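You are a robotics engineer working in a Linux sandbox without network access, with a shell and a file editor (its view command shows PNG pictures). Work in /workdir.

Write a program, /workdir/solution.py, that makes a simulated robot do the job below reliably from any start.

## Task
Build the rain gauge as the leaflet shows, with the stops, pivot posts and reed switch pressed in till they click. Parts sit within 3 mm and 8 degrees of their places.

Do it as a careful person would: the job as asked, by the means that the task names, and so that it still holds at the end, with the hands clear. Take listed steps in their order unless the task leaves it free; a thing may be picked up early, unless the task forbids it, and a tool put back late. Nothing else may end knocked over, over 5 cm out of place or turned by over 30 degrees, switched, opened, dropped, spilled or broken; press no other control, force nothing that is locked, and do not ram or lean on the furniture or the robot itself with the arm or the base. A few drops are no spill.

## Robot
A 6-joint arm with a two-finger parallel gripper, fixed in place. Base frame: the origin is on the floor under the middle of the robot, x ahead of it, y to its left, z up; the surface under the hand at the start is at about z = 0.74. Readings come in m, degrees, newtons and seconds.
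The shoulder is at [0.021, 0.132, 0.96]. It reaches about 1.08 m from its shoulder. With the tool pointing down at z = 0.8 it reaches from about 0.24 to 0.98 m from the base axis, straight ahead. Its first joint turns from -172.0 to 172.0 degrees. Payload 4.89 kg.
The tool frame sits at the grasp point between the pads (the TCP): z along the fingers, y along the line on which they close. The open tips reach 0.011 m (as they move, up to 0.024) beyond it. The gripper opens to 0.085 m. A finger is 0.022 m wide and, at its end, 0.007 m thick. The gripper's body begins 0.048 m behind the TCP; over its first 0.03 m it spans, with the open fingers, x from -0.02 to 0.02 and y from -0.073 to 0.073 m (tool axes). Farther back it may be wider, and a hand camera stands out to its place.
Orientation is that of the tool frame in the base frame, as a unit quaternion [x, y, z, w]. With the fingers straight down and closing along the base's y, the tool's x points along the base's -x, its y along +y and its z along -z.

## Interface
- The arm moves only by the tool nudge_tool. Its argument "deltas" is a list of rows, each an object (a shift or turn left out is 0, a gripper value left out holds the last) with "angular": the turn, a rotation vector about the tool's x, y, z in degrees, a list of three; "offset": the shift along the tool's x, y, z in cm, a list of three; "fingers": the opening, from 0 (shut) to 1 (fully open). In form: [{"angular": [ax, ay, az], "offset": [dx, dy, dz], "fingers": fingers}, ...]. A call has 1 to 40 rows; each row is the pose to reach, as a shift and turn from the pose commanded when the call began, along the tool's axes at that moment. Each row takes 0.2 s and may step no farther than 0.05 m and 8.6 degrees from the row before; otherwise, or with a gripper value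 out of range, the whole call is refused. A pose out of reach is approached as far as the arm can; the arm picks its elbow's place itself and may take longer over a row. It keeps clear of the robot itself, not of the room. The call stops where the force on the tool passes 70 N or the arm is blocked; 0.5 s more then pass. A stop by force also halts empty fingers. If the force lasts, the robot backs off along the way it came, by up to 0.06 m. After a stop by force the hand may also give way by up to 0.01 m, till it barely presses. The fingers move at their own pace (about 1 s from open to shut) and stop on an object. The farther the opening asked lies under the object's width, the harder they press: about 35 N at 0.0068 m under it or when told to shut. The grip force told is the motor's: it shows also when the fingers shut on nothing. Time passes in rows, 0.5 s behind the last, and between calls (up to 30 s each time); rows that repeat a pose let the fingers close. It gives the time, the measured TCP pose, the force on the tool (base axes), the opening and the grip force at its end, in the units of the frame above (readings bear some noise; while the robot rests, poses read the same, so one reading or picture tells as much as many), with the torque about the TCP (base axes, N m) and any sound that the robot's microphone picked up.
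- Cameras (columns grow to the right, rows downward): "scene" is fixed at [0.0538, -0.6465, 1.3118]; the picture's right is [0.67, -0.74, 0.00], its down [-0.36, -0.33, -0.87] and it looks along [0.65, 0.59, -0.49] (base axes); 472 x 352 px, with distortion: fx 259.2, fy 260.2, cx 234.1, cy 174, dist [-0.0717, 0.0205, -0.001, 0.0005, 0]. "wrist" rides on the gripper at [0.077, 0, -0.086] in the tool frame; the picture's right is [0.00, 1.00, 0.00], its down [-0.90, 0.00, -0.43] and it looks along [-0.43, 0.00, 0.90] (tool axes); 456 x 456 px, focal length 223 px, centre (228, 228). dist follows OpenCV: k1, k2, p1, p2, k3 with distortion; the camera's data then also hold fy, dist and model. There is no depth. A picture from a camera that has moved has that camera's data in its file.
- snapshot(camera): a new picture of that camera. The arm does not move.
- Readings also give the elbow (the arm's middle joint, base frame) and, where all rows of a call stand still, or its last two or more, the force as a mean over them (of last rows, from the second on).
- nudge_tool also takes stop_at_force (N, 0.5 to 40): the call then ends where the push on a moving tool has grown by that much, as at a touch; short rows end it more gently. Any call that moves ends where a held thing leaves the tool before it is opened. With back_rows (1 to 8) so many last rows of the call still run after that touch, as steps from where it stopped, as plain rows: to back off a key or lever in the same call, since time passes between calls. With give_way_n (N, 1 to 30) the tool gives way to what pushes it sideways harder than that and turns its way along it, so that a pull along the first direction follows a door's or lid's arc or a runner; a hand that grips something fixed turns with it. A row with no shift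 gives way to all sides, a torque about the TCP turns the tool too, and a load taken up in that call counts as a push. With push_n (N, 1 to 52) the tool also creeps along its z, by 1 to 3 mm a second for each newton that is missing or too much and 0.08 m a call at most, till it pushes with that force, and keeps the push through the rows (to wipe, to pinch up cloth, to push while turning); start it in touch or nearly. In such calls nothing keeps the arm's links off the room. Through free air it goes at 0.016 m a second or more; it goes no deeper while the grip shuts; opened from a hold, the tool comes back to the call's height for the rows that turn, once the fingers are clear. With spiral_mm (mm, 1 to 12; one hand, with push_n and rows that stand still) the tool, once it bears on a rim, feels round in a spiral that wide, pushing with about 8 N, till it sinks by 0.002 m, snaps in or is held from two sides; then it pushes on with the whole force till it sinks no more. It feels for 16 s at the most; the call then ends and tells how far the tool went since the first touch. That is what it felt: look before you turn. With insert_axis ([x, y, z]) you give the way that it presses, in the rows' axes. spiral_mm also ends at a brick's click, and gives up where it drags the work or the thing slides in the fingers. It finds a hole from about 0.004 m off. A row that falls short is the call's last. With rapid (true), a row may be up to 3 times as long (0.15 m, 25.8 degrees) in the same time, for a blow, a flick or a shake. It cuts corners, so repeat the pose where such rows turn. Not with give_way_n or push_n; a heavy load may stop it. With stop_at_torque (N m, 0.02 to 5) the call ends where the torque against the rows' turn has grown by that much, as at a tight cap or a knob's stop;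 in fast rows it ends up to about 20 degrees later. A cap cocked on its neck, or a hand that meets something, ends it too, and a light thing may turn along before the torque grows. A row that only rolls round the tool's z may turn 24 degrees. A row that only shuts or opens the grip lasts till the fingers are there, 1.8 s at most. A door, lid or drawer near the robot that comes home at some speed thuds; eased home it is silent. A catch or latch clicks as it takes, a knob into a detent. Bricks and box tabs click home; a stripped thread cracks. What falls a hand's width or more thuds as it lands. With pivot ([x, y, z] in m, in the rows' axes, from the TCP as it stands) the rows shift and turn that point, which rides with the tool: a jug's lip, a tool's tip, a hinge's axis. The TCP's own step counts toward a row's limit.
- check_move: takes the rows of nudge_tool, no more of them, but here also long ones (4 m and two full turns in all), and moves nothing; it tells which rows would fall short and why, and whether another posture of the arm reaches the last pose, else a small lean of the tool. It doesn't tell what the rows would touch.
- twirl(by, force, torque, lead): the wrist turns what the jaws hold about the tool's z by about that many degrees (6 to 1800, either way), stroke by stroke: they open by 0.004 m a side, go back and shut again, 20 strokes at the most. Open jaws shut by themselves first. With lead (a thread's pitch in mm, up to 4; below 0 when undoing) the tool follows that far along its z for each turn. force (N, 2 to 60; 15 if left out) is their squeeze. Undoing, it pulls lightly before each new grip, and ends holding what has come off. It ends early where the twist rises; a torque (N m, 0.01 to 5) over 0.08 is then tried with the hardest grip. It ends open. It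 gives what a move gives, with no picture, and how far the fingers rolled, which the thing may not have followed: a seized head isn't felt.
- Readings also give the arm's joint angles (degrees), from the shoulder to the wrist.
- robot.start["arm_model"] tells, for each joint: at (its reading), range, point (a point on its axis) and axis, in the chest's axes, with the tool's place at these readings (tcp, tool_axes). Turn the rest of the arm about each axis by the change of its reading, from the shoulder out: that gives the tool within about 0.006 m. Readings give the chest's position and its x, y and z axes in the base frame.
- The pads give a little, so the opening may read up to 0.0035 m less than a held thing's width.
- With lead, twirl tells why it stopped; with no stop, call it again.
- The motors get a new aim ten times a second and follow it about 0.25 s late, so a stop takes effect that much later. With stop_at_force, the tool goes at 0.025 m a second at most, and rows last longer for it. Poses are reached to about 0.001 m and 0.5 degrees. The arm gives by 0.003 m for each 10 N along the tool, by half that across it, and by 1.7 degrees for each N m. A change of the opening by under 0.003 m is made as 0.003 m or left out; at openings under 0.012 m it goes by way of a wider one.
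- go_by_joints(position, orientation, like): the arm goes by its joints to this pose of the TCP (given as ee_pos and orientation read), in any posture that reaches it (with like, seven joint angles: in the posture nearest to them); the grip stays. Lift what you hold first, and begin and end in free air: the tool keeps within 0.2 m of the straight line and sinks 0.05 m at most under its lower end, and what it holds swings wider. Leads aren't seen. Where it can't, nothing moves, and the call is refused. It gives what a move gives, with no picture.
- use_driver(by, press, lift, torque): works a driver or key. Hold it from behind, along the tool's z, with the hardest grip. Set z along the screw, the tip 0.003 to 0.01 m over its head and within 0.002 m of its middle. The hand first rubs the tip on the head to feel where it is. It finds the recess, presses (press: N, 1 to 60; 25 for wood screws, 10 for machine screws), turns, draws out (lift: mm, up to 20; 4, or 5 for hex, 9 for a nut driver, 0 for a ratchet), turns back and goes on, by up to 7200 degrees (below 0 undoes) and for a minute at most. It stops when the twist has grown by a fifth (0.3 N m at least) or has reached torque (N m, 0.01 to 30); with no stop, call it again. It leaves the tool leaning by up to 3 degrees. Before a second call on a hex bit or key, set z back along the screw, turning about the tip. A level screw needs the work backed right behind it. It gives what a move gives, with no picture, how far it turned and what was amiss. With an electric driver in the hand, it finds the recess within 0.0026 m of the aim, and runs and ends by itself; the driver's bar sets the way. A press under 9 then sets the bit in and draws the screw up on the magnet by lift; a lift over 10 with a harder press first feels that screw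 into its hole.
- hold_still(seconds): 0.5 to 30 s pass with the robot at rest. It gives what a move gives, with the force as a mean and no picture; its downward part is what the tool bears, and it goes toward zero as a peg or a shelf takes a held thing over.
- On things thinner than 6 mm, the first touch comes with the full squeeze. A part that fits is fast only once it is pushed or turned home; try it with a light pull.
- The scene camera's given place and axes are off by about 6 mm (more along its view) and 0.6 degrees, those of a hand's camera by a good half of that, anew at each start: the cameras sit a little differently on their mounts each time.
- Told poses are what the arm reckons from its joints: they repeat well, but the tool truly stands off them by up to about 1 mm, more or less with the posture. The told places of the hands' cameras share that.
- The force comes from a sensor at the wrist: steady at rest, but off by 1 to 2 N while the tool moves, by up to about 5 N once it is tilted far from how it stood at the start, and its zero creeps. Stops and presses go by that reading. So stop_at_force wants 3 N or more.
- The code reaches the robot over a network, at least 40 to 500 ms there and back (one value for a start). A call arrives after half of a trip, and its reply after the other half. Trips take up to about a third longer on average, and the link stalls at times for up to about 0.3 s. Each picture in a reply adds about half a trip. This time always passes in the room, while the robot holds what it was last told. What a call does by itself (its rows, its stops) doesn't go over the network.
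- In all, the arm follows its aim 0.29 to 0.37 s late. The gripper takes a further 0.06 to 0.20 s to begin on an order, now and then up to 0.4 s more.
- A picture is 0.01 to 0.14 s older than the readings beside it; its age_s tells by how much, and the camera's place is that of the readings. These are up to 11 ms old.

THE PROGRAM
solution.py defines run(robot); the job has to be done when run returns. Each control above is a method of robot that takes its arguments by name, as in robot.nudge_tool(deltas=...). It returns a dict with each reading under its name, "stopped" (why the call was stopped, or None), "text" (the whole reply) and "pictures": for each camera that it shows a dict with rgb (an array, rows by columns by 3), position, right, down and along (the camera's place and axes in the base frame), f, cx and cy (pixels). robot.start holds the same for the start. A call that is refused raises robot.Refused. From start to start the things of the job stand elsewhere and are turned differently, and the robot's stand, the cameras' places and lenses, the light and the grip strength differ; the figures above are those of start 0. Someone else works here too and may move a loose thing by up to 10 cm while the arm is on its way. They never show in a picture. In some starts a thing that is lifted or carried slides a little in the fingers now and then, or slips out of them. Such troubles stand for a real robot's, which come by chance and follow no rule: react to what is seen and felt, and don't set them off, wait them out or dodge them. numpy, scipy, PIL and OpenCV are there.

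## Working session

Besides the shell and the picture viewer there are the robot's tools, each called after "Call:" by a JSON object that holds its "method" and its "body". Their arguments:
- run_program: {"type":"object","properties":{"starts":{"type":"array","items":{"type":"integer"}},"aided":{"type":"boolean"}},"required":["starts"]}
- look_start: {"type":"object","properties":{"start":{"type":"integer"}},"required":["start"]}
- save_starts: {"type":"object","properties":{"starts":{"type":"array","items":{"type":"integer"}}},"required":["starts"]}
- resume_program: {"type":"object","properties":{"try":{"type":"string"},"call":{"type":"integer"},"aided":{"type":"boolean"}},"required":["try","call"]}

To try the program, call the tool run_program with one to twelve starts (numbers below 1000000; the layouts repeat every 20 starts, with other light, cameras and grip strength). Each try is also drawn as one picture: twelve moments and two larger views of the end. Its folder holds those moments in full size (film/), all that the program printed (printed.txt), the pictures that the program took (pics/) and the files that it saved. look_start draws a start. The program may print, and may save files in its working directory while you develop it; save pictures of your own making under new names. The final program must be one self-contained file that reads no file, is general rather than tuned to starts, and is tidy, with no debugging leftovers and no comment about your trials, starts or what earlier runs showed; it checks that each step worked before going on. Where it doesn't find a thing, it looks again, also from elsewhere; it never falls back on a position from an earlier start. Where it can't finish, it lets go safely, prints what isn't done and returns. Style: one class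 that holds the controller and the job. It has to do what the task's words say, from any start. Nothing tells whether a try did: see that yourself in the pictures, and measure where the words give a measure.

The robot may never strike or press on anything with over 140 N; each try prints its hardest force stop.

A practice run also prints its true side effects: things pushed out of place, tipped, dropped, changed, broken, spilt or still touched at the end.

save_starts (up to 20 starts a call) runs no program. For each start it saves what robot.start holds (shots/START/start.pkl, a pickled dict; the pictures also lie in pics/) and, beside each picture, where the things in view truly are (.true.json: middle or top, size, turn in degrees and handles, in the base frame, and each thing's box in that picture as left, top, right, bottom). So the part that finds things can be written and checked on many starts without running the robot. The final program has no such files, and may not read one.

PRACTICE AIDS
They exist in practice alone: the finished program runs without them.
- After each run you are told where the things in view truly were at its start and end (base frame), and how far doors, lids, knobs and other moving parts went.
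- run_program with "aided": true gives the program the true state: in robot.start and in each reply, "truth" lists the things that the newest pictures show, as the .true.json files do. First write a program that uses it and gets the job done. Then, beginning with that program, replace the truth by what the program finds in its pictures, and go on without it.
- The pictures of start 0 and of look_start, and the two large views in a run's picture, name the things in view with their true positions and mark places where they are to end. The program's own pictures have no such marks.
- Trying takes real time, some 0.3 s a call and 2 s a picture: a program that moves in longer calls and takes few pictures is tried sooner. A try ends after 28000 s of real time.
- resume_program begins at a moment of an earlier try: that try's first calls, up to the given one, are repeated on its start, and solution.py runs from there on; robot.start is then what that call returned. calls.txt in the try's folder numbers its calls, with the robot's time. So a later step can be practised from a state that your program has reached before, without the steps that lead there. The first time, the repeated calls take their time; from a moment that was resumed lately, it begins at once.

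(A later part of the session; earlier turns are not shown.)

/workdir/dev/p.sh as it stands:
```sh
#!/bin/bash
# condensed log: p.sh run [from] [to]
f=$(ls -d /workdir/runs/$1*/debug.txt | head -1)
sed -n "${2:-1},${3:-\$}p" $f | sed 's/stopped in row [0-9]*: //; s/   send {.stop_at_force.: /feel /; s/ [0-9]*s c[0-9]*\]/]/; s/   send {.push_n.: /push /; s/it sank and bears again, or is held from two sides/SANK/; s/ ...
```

Call:
{"method": "run_program", "body": {"starts": [2,3,4,5,6,7,8,9]}}

```text
start 2: the program ran to its end; ended at 2701 s after 1425 calls; force stops 0; side effects: none; picture: runs/015_start2/film.png
truly, at the start (base frame, m): drain screen middle [0.539, 0.258, 0.751], turned 170.0 degrees; drain screen middle [0.575, 0.155, 0.757], turned -90.0 degrees; tipping bucket middle [0.635, 0.065, 0.764], turned -90.0 degrees; bubble level middle [0.536, -0.229, 0.757], turned -51.0 degrees; gauge body middle [0.763, 0.145, 0.799], turned -90.0 degrees; collector funnel middle [0.77, -0.385, 0.779], turned -90.0 degrees; leaf filter middle [0.809, -0.192, 0.773], turned 118.0 degrees; bird spike middle [0.575, -0.325, 0.795], turned -90.0 degrees; bird spike middle [0.575, -0.377, 0.795], turned -90.0 degrees; bird spike middle [0.575, -0.429, 0.795], turned -90.0 degrees; bird spike middle [0.635, -0.325, 0.795], turned -90.0 degrees; bird spike middle [0.635, -0.377, 0.795], turned -90.0 degrees; bird spike middle [0.635, -0.429, 0.795], turned -90.0 degrees; bucket stop middle [0.616, 0.266, 0.746], turned -89.0 degrees; bucket stop middle [0.647, 0.178, 0.756], turned -19.0 degrees; pivot post middle [0.567, 0.192, 0.754], turned 128.0 degrees
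truly, at the end (base frame, m): 
Mishap: the screen slipped out of the fingers.
Not fitted: 1 x screen, 2 x post, 1 x bucket, 1 x level, 1 x switch, 1 x body, 1 x funnel, 1 x filter, 6 x spike

start 3: the program ran to its end; ended at 857 s after 486 calls; force stops 0; side effects: none; picture: runs/015_start3/film.png
truly, at the start (base frame, m): drain screen middle [0.596, 0.265, 0.747], turned -89.0 degrees; drain screen middle [0.651, 0.188, 0.757], turned 31.0 degrees; tipping bucket middle [0.735, 0.065, 0.764], turned -90.0 degrees; bubble level middle [0.651, -0.238, 0.757], turned 141.0 degrees; gauge body middle [0.863, 0.145, 0.799], turned -90.0 degrees; collector funnel middle [0.835, -0.49, 0.769], turned 172.0 degrees; leaf filter middle [0.919, -0.203, 0.773], turned -179.0 degrees; bird spike middle [0.675, -0.325, 0.795], turned -90.0 degrees; bird spike middle [0.675, -0.377, 0.795], turned -90.0 degrees; bird spike middle [0.675, -0.429, 0.795], turned -90.0 degrees; bird spike middle [0.735, -0.325, 0.795], turned -90.0 degrees; bird spike middle [0.735, -0.377, 0.795], turned -90.0 degrees; bird spike middle [0.735, -0.429, 0.795], turned -90.0 degrees; bucket stop middle [0.723, 0.279, 0.746], turned 16.0 degrees; pivot post middle [0.702, 0.136, 0.754], turned 135.0 degrees; pivot post middle [0.625, -0.003, 0.748], turned 79.0 degrees
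truly, at the end (base frame, m): drain screen middle [0.754, -0.062, 0.767], turned 117.0 degrees; drain screen middle [0.755, -0.156, 0.767], turned -142.0 degrees; tipping bucket middle [0.735, 0.065, 0.764], turned -90.0 degrees; bubble level middle [0.651, -0.238, 0.757], turned 141.0 degrees; gauge body middle [0.863, 0.145, 0.799], turned -90.0 degrees; collector funnel middle [0.835, -0.491, 0.768], turned 172.0 degrees; leaf filter middle [0.919, -0.203, 0.773], turned -179.0 degrees; bird spike middle [0.675, -0.325, 0.795], turned -90.0 degrees; bird spike middle [0.675, -0.377, 0.795], turned -90.0 degrees; bird spike middle [0.675, -0.429, 0.795], turned -90.0 degrees; bird spike middle [0.735, -0.325, 0.795], turned -90.0 degrees; bird spike middle [0.735, -0.377, 0.795], turned -90.0 degrees; bird spike middle [0.735, -0.429, 0.795], turned -90.0 degrees; bucket stop middle [0.754, -0.133, 0.77], turned -58.0 degrees; bucket stop middle [0.754, -0.087, 0.77], turned -120.0 degrees; pivot post middle [0.701, 0.136, 0.754], turned 136.0 degrees
Mishap: a post was not where it was expected.
Mishap: the fingers did not close on the post as planned.
Mishap: the fingers did not close on the post as planned.
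Mishap: the fingers did not close on the post as planned.
Mishap: the fingers did not close on the post as planned.
Mishap: the fingers did not close on the post as planned.
Mishap: the fingers did not close on the post as planned.
Not fitted: 2 x post, 1 x bucket, 1 x level, 1 x switch, 1 x body, 1 x funnel, 1 x filter, 6 x spike

start 4: the program ran to its end; ended at 1698 s after 933 calls; force stops 0; side effects: none; picture: runs/015_start4/film.png
truly, at the start (base frame, m): drain screen middle [0.593, 0.178, 0.757], turned -32.0 degrees; drain screen middle [0.611, 0.089, 0.757], turned -4.0 degrees; tipping bucket middle [0.685, 0.015, 0.764], turned -90.0 degrees; bubble level middle [0.554, -0.055, 0.747], turned 41.0 degrees; gauge body middle [0.813, 0.095, 0.799], turned -90.0 degrees; collector funnel middle [0.808, -0.339, 0.776], turned -6.0 degrees; leaf filter middle [0.849, -0.088, 0.773], turned 116.0 degrees; bird spike middle [0.625, -0.375, 0.795], turned -90.0 degrees; bird spike middle [0.625, -0.427, 0.795], turned -90.0 degrees; bird spike middle [0.625, -0.479, 0.795], turned -90.0 degrees; bird spike middle [0.685, -0.375, 0.795], turned -90.0 degrees; bird spike middle [0.685, -0.427, 0.795], turned -90.0 degrees; bird spike middle [0.685, -0.479, 0.795], turned -90.0 degrees; bucket stop middle [0.684, 0.219, 0.746], turned -32.0 degrees; bucket stop middle [0.649, 0.102, 0.756], turned 174.0 degrees; pivot post middle [0.586, 0.033, 0.754], turned 116.0 degrees
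truly, at the end (base frame, m): gauge body middle [0.705, -0.159, 0.809], turned -90.0 degrees; collector funnel middle [0.706, -0.159, 0.85], turned 9.0 degrees; leaf filter middle [0.706, -0.159, 0.851], turned 95.0 degrees; bird spike middle [0.741, -0.222, 0.887], turned -106.0 degrees; bird spike middle [0.742, -0.096, 0.887], turned 19.0 degrees; bird spike middle [0.669, -0.222, 0.887], turned -147.0 degrees; bird spike middle [0.778, -0.159, 0.887], turned -45.0 degrees; bird spike middle [0.668, -0.096, 0.887], turned -123.0 degrees; bird spike middle [0.632, -0.16, 0.887], turned -48.0 degrees; gauge base middle [0.706, -0.16, 0.762], turned -90.0 degrees; rain gauge kit board middle [0.745, -0.16, 0.757], turned -90.0 degrees

start 5: the program ran to its end; ended at 1328 s after 915 calls; force stops 0; side effects: none; picture: runs/015_start5/film.png
truly, at the start (base frame, m): drain screen middle [0.555, 0.243, 0.747], turned 121.0 degrees; drain screen middle [0.688, 0.187, 0.757], turned -71.0 degrees; tipping bucket middle [0.685, 0.115, 0.764], turned -90.0 degrees; gauge body middle [0.813, 0.195, 0.799], turned -90.0 degrees; collector funnel middle [0.82, -0.335, 0.779], turned -90.0 degrees; leaf filter middle [0.747, -0.199, 0.773], turned 25.0 degrees; bird spike middle [0.625, -0.275, 0.795], turned -90.0 degrees; bird spike middle [0.625, -0.327, 0.795], turned -90.0 degrees; bird spike middle [0.625, -0.379, 0.795], turned -90.0 degrees; bird spike middle [0.685, -0.275, 0.795], turned -90.0 degrees; bird spike middle [0.685, -0.327, 0.795], turned -90.0 degrees; bird spike middle [0.685, -0.379, 0.795], turned -90.0 degrees; bucket stop middle [0.581, 0.315, 0.746], turned -159.0 degrees; bucket stop middle [0.589, 0.188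, 0.756], turned 102.0 degrees; pivot post middle [0.625, 0.145, 0.767], turned -90.0 degrees; pivot post middle [0.579, 0.047, 0.751], turned -107.0 degrees
truly, at the end (base frame, m): gauge body middle [0.704, -0.06, 0.809], turned -90.0 degrees; collector funnel middle [0.704, -0.059, 0.85], turned -89.0 degrees; leaf filter middle [0.704, -0.059, 0.851], turned 45.0 degrees; bird spike middle [0.741, -0.123, 0.887], turned -119.0 degrees; bird spike middle [0.741, 0.004, 0.887], turned 15.0 degrees; bird spike middle [0.669, -0.123, 0.887], turned 1.0 degrees; bird spike middle [0.777, -0.059, 0.887], turned -46.0 degrees; bird spike middle [0.668, 0.004, 0.887], turned -127.0 degrees; bird spike middle [0.631, -0.06, 0.887], turned -47.0 degrees; gauge base middle [0.704, -0.06, 0.762], turned -90.0 degrees; rain gauge kit board middle [0.745, -0.06, 0.757], turned -90.0 degrees
Mishap: the post slipped out of the fingers.

start 6: the program ran to its end; ended at 1657 s after 1079 calls; force stops 1, the hardest at 70 N; side effects: none; picture: runs/015_start6/film.png
truly, at the start (base frame, m): drain screen middle [0.603, 0.228, 0.747], turned -146.0 degrees; drain screen middle [0.703, 0.21, 0.757], turned -10.0 degrees; tipping bucket middle [0.735, 0.115, 0.764], turned -90.0 degrees; bubble level middle [0.61, -0.155, 0.747], turned -86.0 degrees; gauge body middle [0.863, 0.195, 0.799], turned -90.0 degrees; collector funnel middle [0.87, -0.335, 0.779], turned -90.0 degrees; leaf filter middle [0.927, -0.215, 0.773], turned -94.0 degrees; bird spike middle [0.675, -0.275, 0.795], turned -90.0 degrees; bird spike middle [0.675, -0.327, 0.795], turned -90.0 degrees; bird spike middle [0.675, -0.379, 0.795], turned -90.0 degrees; bird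 spike middle [0.735, -0.275, 0.795], turned -90.0 degrees; bird spike middle [0.735, -0.327, 0.795], turned -90.0 degrees; bird spike middle [0.735, -0.379, 0.795], turned -90.0 degrees; bucket stop middle [0.661, 0.313, 0.746], turned 83.0 degrees; bucket stop middle [0.617, 0.122, 0.746], turned -120.0 degrees; pivot post middle [0.751, 0.195, 0.754], turned -69.0 degrees
truly, at the end (base frame, m): gauge body middle [0.755, -0.06, 0.809], turned -90.0 degrees; collector funnel middle [0.754, -0.059, 0.85], turned -78.0 degrees; leaf filter middle [0.754, -0.06, 0.851], turned -92.0 degrees; bird spike middle [0.719, 0.004, 0.887], turned -105.0 degrees; bird spike middle [0.791, 0.003, 0.887], turned 2.0 degrees; bird spike middle [0.718, -0.123, 0.887], turned -2.0 degrees; bird spike middle [0.828, -0.06, 0.887], turned -49.0 degrees; bird spike middle [0.792, -0.122, 0.887], turned -108.0 degrees; bird spike middle [0.681, -0.059, 0.887], turned -62.0 degrees; gauge base middle [0.756, -0.06, 0.762], turned -90.0 degrees; rain gauge kit board middle [0.795, -0.06, 0.757], turned -90.0 degrees
Mishap: the post slipped out of the fingers.

start 7: the program ran to its end; ended at 1998 s after 1407 calls; force stops 0; side effects: none; picture: runs/015_start7/film.png
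truly, at the start (base frame, m): drain screen middle [0.544, 0.166, 0.757], turned 28.0 degrees; drain screen middle [0.611, 0.101, 0.757], turned 44.0 degrees; tipping bucket middle [0.635, 0.015, 0.764], turned -90.0 degrees; bubble level middle [0.508, -0.119, 0.747], turned 66.0 degrees; gauge body middle [0.763, 0.095, 0.799], turned -90.0 degrees; collector funnel middle [0.77, -0.435, 0.779], turned -90.0 degrees; leaf filter middle [0.764, -0.134, 0.773], turned -64.0 degrees; bird spike middle [0.575, -0.375, 0.795], turned -90.0 degrees; bird spike middle [0.575, -0.427, 0.795], turned -90.0 degrees; bird spike middle [0.575, -0.479, 0.795], turned -90.0 degrees; bird spike middle [0.635, -0.375, 0.795], turned -90.0 degrees; bird spike middle [0.635, -0.427, 0.795], turned -90.0 degrees; bird spike middle [0.635, -0.479, 0.795], turned -90.0 degrees; bucket stop middle [0.649, 0.127, 0.756], turned 62.0 degrees; pivot post middle [0.657, 0.089, 0.754], turned 145.0 degrees; pivot post middle [0.518, 0.062, 0.744], turned -54.0 degrees
truly, at the end (base frame, m): drain screen middle [0.655, -0.113, 0.767], turned -53.0 degrees; drain screen middle [0.656, -0.207, 0.767], turned -49.0 degrees; tipping bucket middle [0.654, -0.162, 0.796], turned -90.0 degrees; bubble level middle [0.475, -0.16, 0.747], turned 66.0 degrees; gauge body middle [0.763, 0.095, 0.799], turned -90.0 degrees; collector funnel middle [0.77, -0.435, 0.779], turned -90.0 degrees; leaf filter middle [0.764, -0.134, 0.773], turned -64.0 degrees; bird spike middle [0.575, -0.375, 0.795], turned -90.0 degrees; bird spike middle [0.575, -0.427, 0.795], turned -90.0 degrees; bird spike middle [0.575, -0.479, 0.795], turned -90.0 degrees; bird spike middle [0.635, -0.427, 0.795], turned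 -90.0 degrees; bird spike middle [0.635, -0.479, 0.795], turned -90.0 degrees; pivot post middle [0.633, -0.16, 0.777], turned 90.0 degrees; reed switch middle [0.44, -0.279, 0.745], turned 114.0 degrees; gauge base middle [0.655, -0.16, 0.762], turned -90.0 degrees; rain gauge kit board middle [0.695, -0.16, 0.757], turned -90.0 degrees
Not fitted: 1 x level, 1 x switch, 1 x body, 1 x funnel, 1 x filter, 6 x spike

start 8: the program ran to its end; ended at 3308 s after 1673 calls; force stops 0; side effects: none; picture: runs/015_start8/film.png
truly, at the start (base frame, m): drain screen middle [0.466, 0.199, 0.749], turned -93.0 degrees; drain screen middle [0.514, 0.121, 0.757], turned -4.0 degrees; tipping bucket middle [0.585, 0.065, 0.764], turned -90.0 degrees; bubble level middle [0.468, -0.236, 0.747], turned 122.0 degrees; gauge body middle [0.713, 0.145, 0.799], turned -90.0 degrees; collector funnel middle [0.72, -0.385, 0.779], turned -90.0 degrees; leaf filter middle [0.789, -0.265, 0.773], turned 177.0 degrees; bird spike middle [0.525, -0.325, 0.795], turned -90.0 degrees; bird spike middle [0.525, -0.377, 0.795], turned -90.0 degrees; bird spike middle [0.525, -0.429, 0.795], turned -90.0 degrees; bird spike middle [0.585, -0.325, 0.795], turned -90.0 degrees; bird spike middle [0.585, -0.377, 0.795], turned -90.0 degrees; bird spike middle [0.585, -0.429, 0.795], turned -90.0 degrees; bucket stop middle [0.592, 0.14, 0.756], turned 178.0 degrees; pivot post middle [0.501, 0.068, 0.754], turned -122.0 degrees; pivot post middle [0.46, 0.038, 0.744], turned 53.0 degrees
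truly, at the end (base frame, m): drain screen middle [0.425, -0.11, 0.749], turned -103.0 degrees; drain screen middle [0.606, -0.063, 0.767], turned -33.0 degrees; tipping bucket middle [0.585, 0.065, 0.764], turned -90.0 degrees; bubble level middle [0.468, -0.236, 0.747], turned 122.0 degrees; gauge body middle [0.713, 0.145, 0.799], turned -90.0 degrees; collector funnel middle [0.72, -0.385, 0.779], turned -90.0 degrees; leaf filter middle [0.789, -0.265, 0.773], turned 177.0 degrees; bird spike middle [0.525, -0.325, 0.795], turned -90.0 degrees; bird spike middle [0.525, -0.377, 0.795], turned -90.0 degrees; bird spike middle [0.525, -0.429, 0.795], turned -90.0 degrees; bird spike middle [0.585, -0.325, 0.795], turned -90.0 degrees; bird spike middle [0.585, -0.377, 0.795], turned -90.0 degrees; bird spike middle [0.585, -0.429, 0.795], turned -90.0 degrees; bucket stop middle [0.605, -0.087, 0.77], turned -120.0 degrees; bucket stop middle [0.605, -0.133, 0.77], turned -39.0 degrees; pivot post middle [0.501, 0.068, 0.754], turned -122.0 degrees
Mishap: the stop slipped out of the fingers.
Not fitted: 1 x screen, 2 x post, 1 x bucket, 1 x level, 1 x switch, 1 x body, 1 x funnel, 1 x filter, 6 x spike

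start 9: the program ran to its end; ended at 6550 s after 3998 calls; force stops 0; side effects: none; picture: runs/015_start9/film.png
truly, at the start (base frame, m): drain screen middle [0.575, 0.2, 0.751], turned 159.0 degrees; drain screen middle [0.655, 0.094, 0.757], turned -45.0 degrees; tipping bucket middle [0.685, 0.015, 0.764], turned -90.0 degrees; bubble level middle [0.552, -0.088, 0.747], turned -51.0 degrees; gauge body middle [0.869, 0.161, 0.798], turned 87.0 degrees; collector funnel middle [0.82, -0.435, 0.779], turned -90.0 degrees; leaf filter middle [0.79, -0.309, 0.773], turned 26.0 degrees; bird spike middle [0.625, -0.375, 0.795], turned -90.0 degrees; bird spike middle [0.625, -0.427, 0.795], turned -90.0 degrees; bird spike middle [0.625, -0.479, 0.795], turned -90.0 degrees; bird spike middle [0.685, -0.375, 0.795], turned -90.0 degrees; bird spike middle [0.685, -0.427, 0.795], turned -90.0 degrees; bird spike middle [0.685, -0.479, 0.795], turned -90.0 degrees; bucket stop middle [0.624, 0.195, 0.756], turned 36.0 degrees; bucket stop middle [0.693, 0.081, 0.756], turned -15.0 degrees; pivot post middle [0.596, -0.003, 0.754], turned -142.0 degrees
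truly, at the end (base frame, m): drain screen middle [0.706, -0.114, 0.767], turned 99.0 degrees; drain screen middle [0.706, -0.207, 0.767], turned -148.0 degrees; tipping bucket middle [0.705, -0.162, 0.796], turned -90.0 degrees; gauge body middle [0.869, 0.161, 0.798], turned 87.0 degrees; collector funnel middle [0.82, -0.435, 0.779], turned -90.0 degrees; leaf filter middle [0.79, -0.309, 0.773], turned 26.0 degrees; bird spike middle [0.625, -0.375, 0.795], turned -90.0 degrees; bird spike middle [0.625, -0.427, 0.795], turned -90.0 degrees; bird spike middle [0.625, -0.479, 0.795], turned -90.0 degrees; bird spike middle [0.685, -0.375, 0.795], turned -90.0 degrees; bird spike middle [0.685, -0.427, 0.795], turned -90.0 degrees; bird spike middle [0.685, -0.479, 0.795], turned -90.0 degrees; pivot post middle [0.683, -0.16, 0.777], turned 90.0 degrees; reed switch middle [0.655, -0.16, 0.778], turned 90.0 degrees; gauge base middle [0.705, -0.16, 0.762], turned -90.0 degrees; rain gauge kit board middle [0.745, -0.16, 0.757], turned -90.0 degrees
Mishap: the stop has moved.
Mishap: a stop was not where it was expected.
Not fitted: 1 x body, 1 x funnel, 1 x filter, 6 x spike
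```

```bash
cd /workdir; ls -l --time-style=full-iso runs/015*/debug.txt | awk '{print $7,$9}' | cut -c1-8,19- | tr '\n' ' '; echo; echo == 2; dev/p.sh 015_start2 | grep -B9 -A4 'slipped'; for s in 5 6 8; do echo == $s; W=200 dev/p.sh 015_start$s | grep -B6 -A3 'slipped'; done; grep -h force.on runs/015_start6/debug.txt | cut -c1-200
```

```text
23:52:15 runs/015_start2/debug.txt 23:29:25 runs/015_start3/debug.txt 23:40:21 runs/015_start4/debug.txt 23:37:46 runs/015_start5/debug.txt 23:44:23 runs/015_start6/debug.txt 23:43:46 runs/015_start7/debug.txt 23:58:26 runs/015_start8/debug.txt 00:28:47 runs/015_start9/debug.txt 
== 2
[248]   hold change (tool) (0.3,0.1,0.2) 0.1deg like 0.48 view 50
[248]   host off (0.4,0.1,0.1)
[252] feel 6} left (0.2,0.5,-1.9) F [0.1 0.1 1. ] w18.3 TOUCH 
[252]   let go at (0.2,-47.3,7.0) t0
[261] inspect screen (-0.0,-46.9,7.1) t0 0.75 moved (-0.3,0.4,0.2) views [51, 52]
[269] inspect screen (-116.5,368.3,-8.6) t48 0.66 moved (-0.3,0.2,0.1) views [53, 54]
[269] pick screen lean 38 roll -53 cost 1.3 open 29
[277] feel 6} left (0.5,0.5,0.6) F [-1.1 -0.9  1.7] w29.5  
[282]   held w19.6 view 55
>>> Mishap: the screen slipped out of the fingers.
[302] seek screen [('(0.0,-47.0,7.0) t0', (0.75)), ('(-146.5,436.0,-14.7) t180', (0.58))]
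[314] inspect screen (-145.5,435.6,-15.4) t180 0.52 moved (1.0,-0.4,-0.6) views [61, 62, 63, 64]
[314] pick screen lean 0 roll -150 cost -1.0 open 29
[324] feel 6} left (-0.1,-0.4,-0.2) F [-0.2  0.   0.4] w29.3  
== 5
[303] inspect screen (-0.3,47.0,6.8) t0 0.70 moved (0.1,0.0,0.1) views [57, 58]
[311] inspect post (-126.5,106.7,-8.3) t113 0.81 moved (-0.7,0.2,1.2) views [59, 60]
[311] pick post lean 25 roll 8 cost 0.7 open 25
[319] feel 6} left (0.2,-0.0,-0.1) F [0.3 0.8 0. ] w24.8  
[322] feel 3.5} left (-0.2,-0.4,-0.2) F [ 0.6  1.4 -0.4] w16.0  
[323]   held w16.0 view 61
>>> Mishap: the post slipped out of the fingers.
[342] seek post [('(-79.7,205.1,5.8) t0', (0.66)), ('(-211.7,23.8,-16.4) t90', (0.77))]
[348] inspect post (-211.7,24.5,-16.3) t90 0.84 moved (-0.0,0.7,0.1) views [67, 68]
[348] pick post lean 60 roll -25 cost 2.2 open 25
== 6
[444] feel 6} left (-0.2,0.1,-5.2) F [0.1 0.  0.8] w0.0 TOUCH 
[445] push 20} left (-0.7,-0.3,1.1) F [-4.1  1.6 19.8] w0.0  {'heard': 'snap'}
[455] inspect post (-4.2,255.3,-6.9) t90 0.81 moved (0.2,0.6,-1.6) views [76, 77]
[455] pick post lean 9 roll -19 cost 1.5 open 25
[465] feel 6} left (0.0,-0.3,-0.1) F [0.  0.3 0.3] w24.8  
[470]   held w16.0 view 78
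>>> Mishap: the post slipped out of the fingers.
[475]    send {} left (0.0,-0.5,-2.3) F [-0.4 -0.2  0.2] w0.0  {'stops so far': '1, the hardest at 70 N'}
[476]    send {} left (0.3,0.1,-0.6) F [0.4 0.  0.9] w0.0  {'stops so far': '1, the hardest at 70 N'}
[477]    send {} left (-0.1,0.2,0.6) F [ 0.3 -0.4  0.7] w85.2  {'stops so far': '1, the hardest at 70 N'}
== 8
[99] base (605.1,-109.6,760.2) corr (3.5,-0.6,-2.0)
[99] body (108.2,254.9,37.9) t0 0.65 | funnel (114.9,-275.0,18.4) t0 0.75 | bucket (-20.1,174.9,3.4) t0 0.62 | filter (184.0,-155.1,12.7) t0 0.73 | post (-145.3,148.0,-16.7) t90 0.76 | post (-103.9,17
[107] inspect stop (-13.1,250.2,-4.0) t90 0.78 moved (-0.2,0.2,1.0) views [32, 33]
[107] pick stop lean 2 roll 4 cost 1.1 open 21
[116] feel 6} left (0.2,0.1,-0.1) F [ 0.  -0.1  0.8] w21.2  
[121]   held w11.3 view 34
>>> Mishap: the stop slipped out of the fingers.
[140] seek stop [('(-99.5,353.2,-4.6) t90', (0.72)), ('(-50.4,280.2,-4.1) t90', (0.72))]
[146] inspect stop (-50.7,280.2,-3.7) t90 0.76 moved (-0.2,-0.0,0.4) views [40, 41]
[146] pick stop lean 10 roll -92 cost 0.4 open 21
```

```bash
cd /workdir && ls && ls runs | tail -30 && wc -l src/*.py && cat dev/make.sh dev/hooks.py
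```

```text
dev
pics
runs
shots
solution.py
src
start0
006_start0
006_start1
006_start10
006_start13
006_start14
006_start3
006_start4
006_start5
006_start8
006_start9
007_start0
008_start0
009_start0
010_start0
011_start0
012_start0
013_start1
013_start2
013_start3
013_start4
014_start2
014_start4
015_start2
015_start3
015_start4
015_start5
015_start6
015_start7
015_start8
015_start9
  151 src/a_geometry.py
  222 src/b_kit.py
  271 src/c_vision.py
  257 src/d_find.py
  241 src/e_plan.py
  540 src/f_job.py
 1682 total
#!/bin/bash
# usage: make.sh [extra files...]   (no args: clean solution)
cd /workdir; cat src/*.py "$@" > solution.py; python3 -m py_compile solution.py && wc -l solution.py; rm -rf __pycache__


# ======== development hooks
import time as _time, pickle as _pickle
_G = GaugeBuilder
_LOG = []
def _mm(v): return '(' + ','.join('%.1f' % x for x in np.asarray(v) * 1000) + ')'
def _rel(self, W): return _mm(apply(inverse(self.base), W[:3, 3])) + ' t%.0f' % angle_between(W[:3, 2], Z)
import builtins as _b
_DBG = open('debug.txt', 'w')
def print(*a):
    _b.print(*a); _b.print('>>>', *a, file=_DBG, flush=True)
def _say(self, *a): _b.print('[%d %.0fs c%.0f]' % (self._calls, self.reading.get('time', 0), _time.process_time()), *a, file=_DBG, flush=True)
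_G._calls = 0
def _wrap(name, after=None, before=None):
    old = getattr(_G, name)
    def new(self, *a, **k):
        b = before(self, *a, **k) if before else None
        r = old(self, *a, **k)
        if after: after(self, r, b, *a, **k)
        return r
    setattr(_G, name, new)
def _send(self, r, b, path, opening=None, **k):
    rd = self.reading
    extra = {x: rd[x] for x in rd if not x.startswith(('joints allow', 'stopped in')) and x not in ('stopped', 'text', 'time', 'ee_pos', 'orientation', 'ft_force', 'torque', 'gripper_width', 'gripper_force', 'joint angles', 'elbow', 'mean force', 'truth', 'pictures', 'chest position', 'chest axes')}
    if k or rd['stopped'] or extra:
        _say(self, '   send', {x: k[x] for x in k if x != 'insert_axis'}, 'left', _mm(path[-1][:3, 3] - self.tool[:3, 3]), 'F', np.round(rd['ft_force'], 1), 'w%.1f' % (rd['gripper_width'] * 1e3), (rd['stopped'] or '').replace('the force on the tool changed by as much as was asked', 'TOUCH')[:90].split(';')[0], extra or '')
def _count(self, *a, **k): self._calls += 1
_wrap('send', _send, _count)
_mv = make_view
def make_view(picture, *a):
    v = _mv(picture, *a); v.raw = picture['rgb']; return v
def _look(self, v, b):
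    self._calls += 1; v.n = len(_LOG); v.tool = self.tool; v.width = self.width
    _LOG.append(dict(raw=v.raw, told=v.told, camera=v.camera, f=v.f, centre=v.centre, tool=self.tool, width=self.width, white=v.white, items=[], base=self.base, call=self._calls,
                     things=[(t.kind.name, t.pose, t.seat) for t in self.things], held=self.held and (self.held.thing.kind.name, self.held.hold)))
_wrap('look', _look)
def _stock(self, r, b):
    _say(self, 'base', _mm(self.base[:3, 3]), 'corr', _mm(self.correction[:3, 3]))
    _say(self, ' | '.join('%s %s %.2f' % (t.kind.name, _rel(self, t.pose), t.likeness) for t in self.things if t.kind is not SPIKE), [round(t.likeness, 2) for t in self.of_kind(SPIKE)])
_wrap('take_stock', _stock)
def _insp(self, views, b, t):
    _say(self, 'inspect', t.kind.name, _rel(self, t.pose), '%.2f' % t.likeness, 'moved', _mm(t.pose[:3, 3] - b[:3, 3]), 'views', [v.n for v in views])
    for v in views: _LOG[v.n]['items'].append((t.kind.name, t.pose))
_wrap('inspect', _insp, lambda self, t: t.pose)
def _pickb(self, t, p):
    g = p.source @ p.hold
    _say(self, 'pick', t.kind.name, 'lean %.0f roll %.0f cost %.1f open %.0f' % (lean_of(g[:3, :3]), arm_posture(g)[1], getattr(p, 'cost', -1), p.opening * 1e3))
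def _pick(self, r, b, t, p): _say(self, '  held w%.1f' % (self.held.width * 1e3), 'view', len(_LOG) - 1)
_wrap('pick', _pick, _pickb)
def _mh(self, r, b, v):
    d = inverse(self.held.hold); o = inverse(b); W = self.tool @ d
    _LOG[v.n]['items'].append((self.held.thing.kind.name, W))
    _say(self, '  hold change (tool)', _mm(d[:3, 3] - o[:3, 3]), '%.1fdeg' % angle_between(d[:3, 2], o[:3, 2]), 'like %.2f' % likeness(self.held.thing.kind, W, [v], ()), 'view', v.n)
_wrap('measure_hold', _mh, lambda self, v: self.held.hold)
def _mho(self, r, b, kind, v):
    _say(self, '  host off', _mm(apply(r, self.base[:3, 3]) - self.base[:3, 3]))
    if kind.host == 'base': _LOG[v.n]['items'].append(('sockets', r @ self.base))
_wrap('measure_host', _mho)
_wrap('recheck', lambda self, r, b, kinds: _say(self, 'recheck, views to', len(_LOG) - 1))
_wrap('let_go', None, lambda self: _say(self, '  let go at', _rel(self, self.tool @ inverse(self.held.hold))))
_wrap('seek', lambda self, r, b, kind, near=None: _say(self, 'seek', kind.name, [(_rel(self, t.pose), round(t.likeness, 2)) for t in self.of_kind(kind)]))
_STATES = {}
def _checkpoint(self, kind):
    _STATES[self._calls] = dict(base=self.base.tolist(), correction=self.correction.tolist(), white=self.white.tolist(), clicked=self.clicked,
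        things=[(t.kind.name, t.pose.tolist(), t.seat, float(t.likeness)) for t in self.things], cloth=_CLOTH[-1], step=kind.name)
_wrap('fit_part', None, _checkpoint)
_CLOTH = []
_cr = cloth_relief
def cloth_relief(views, base):
    r = _cr(views, base); _CLOTH.append(r[::10, ::10].copy()); return r
_RESUME = None
def _restore(self):
    import zlib, base64
    st = _RESUME; K = {k.name: k for k in SEARCH_ORDER}
    self.base, self.correction, self.white, self.clicked = np.array(st['base']), np.array(st['correction']), np.array(st['white'], np.float32), st['clicked']
    cloth = np.frombuffer(zlib.decompress(base64.b64decode(st['cloth'])), np.float32).reshape(120, 170); _CLOTH.append(cloth)
    self.ground = raise_relief(np.kron(cloth, np.ones((10, 10))).astype(np.float32), [(shape, self.base) for shape in (BOARD, NESTS, LEAFLET)])
    for name, where, seat, like in st['things']:
        self.things.append(make_thing(K[name], np.array(where), like)); self.things[-1].seat = seat
    self._calls = st['call']
def run(robot):
    if _RESUME: _G.take_stock = _restore
    g = _G(robot)
    try:
        g.build()
    finally:
        _say(g, 'end')
        _pickle.dump(_LOG, open('log.pkl', 'wb')); _pickle.dump(_STATES, open('states.pkl', 'wb'))
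```

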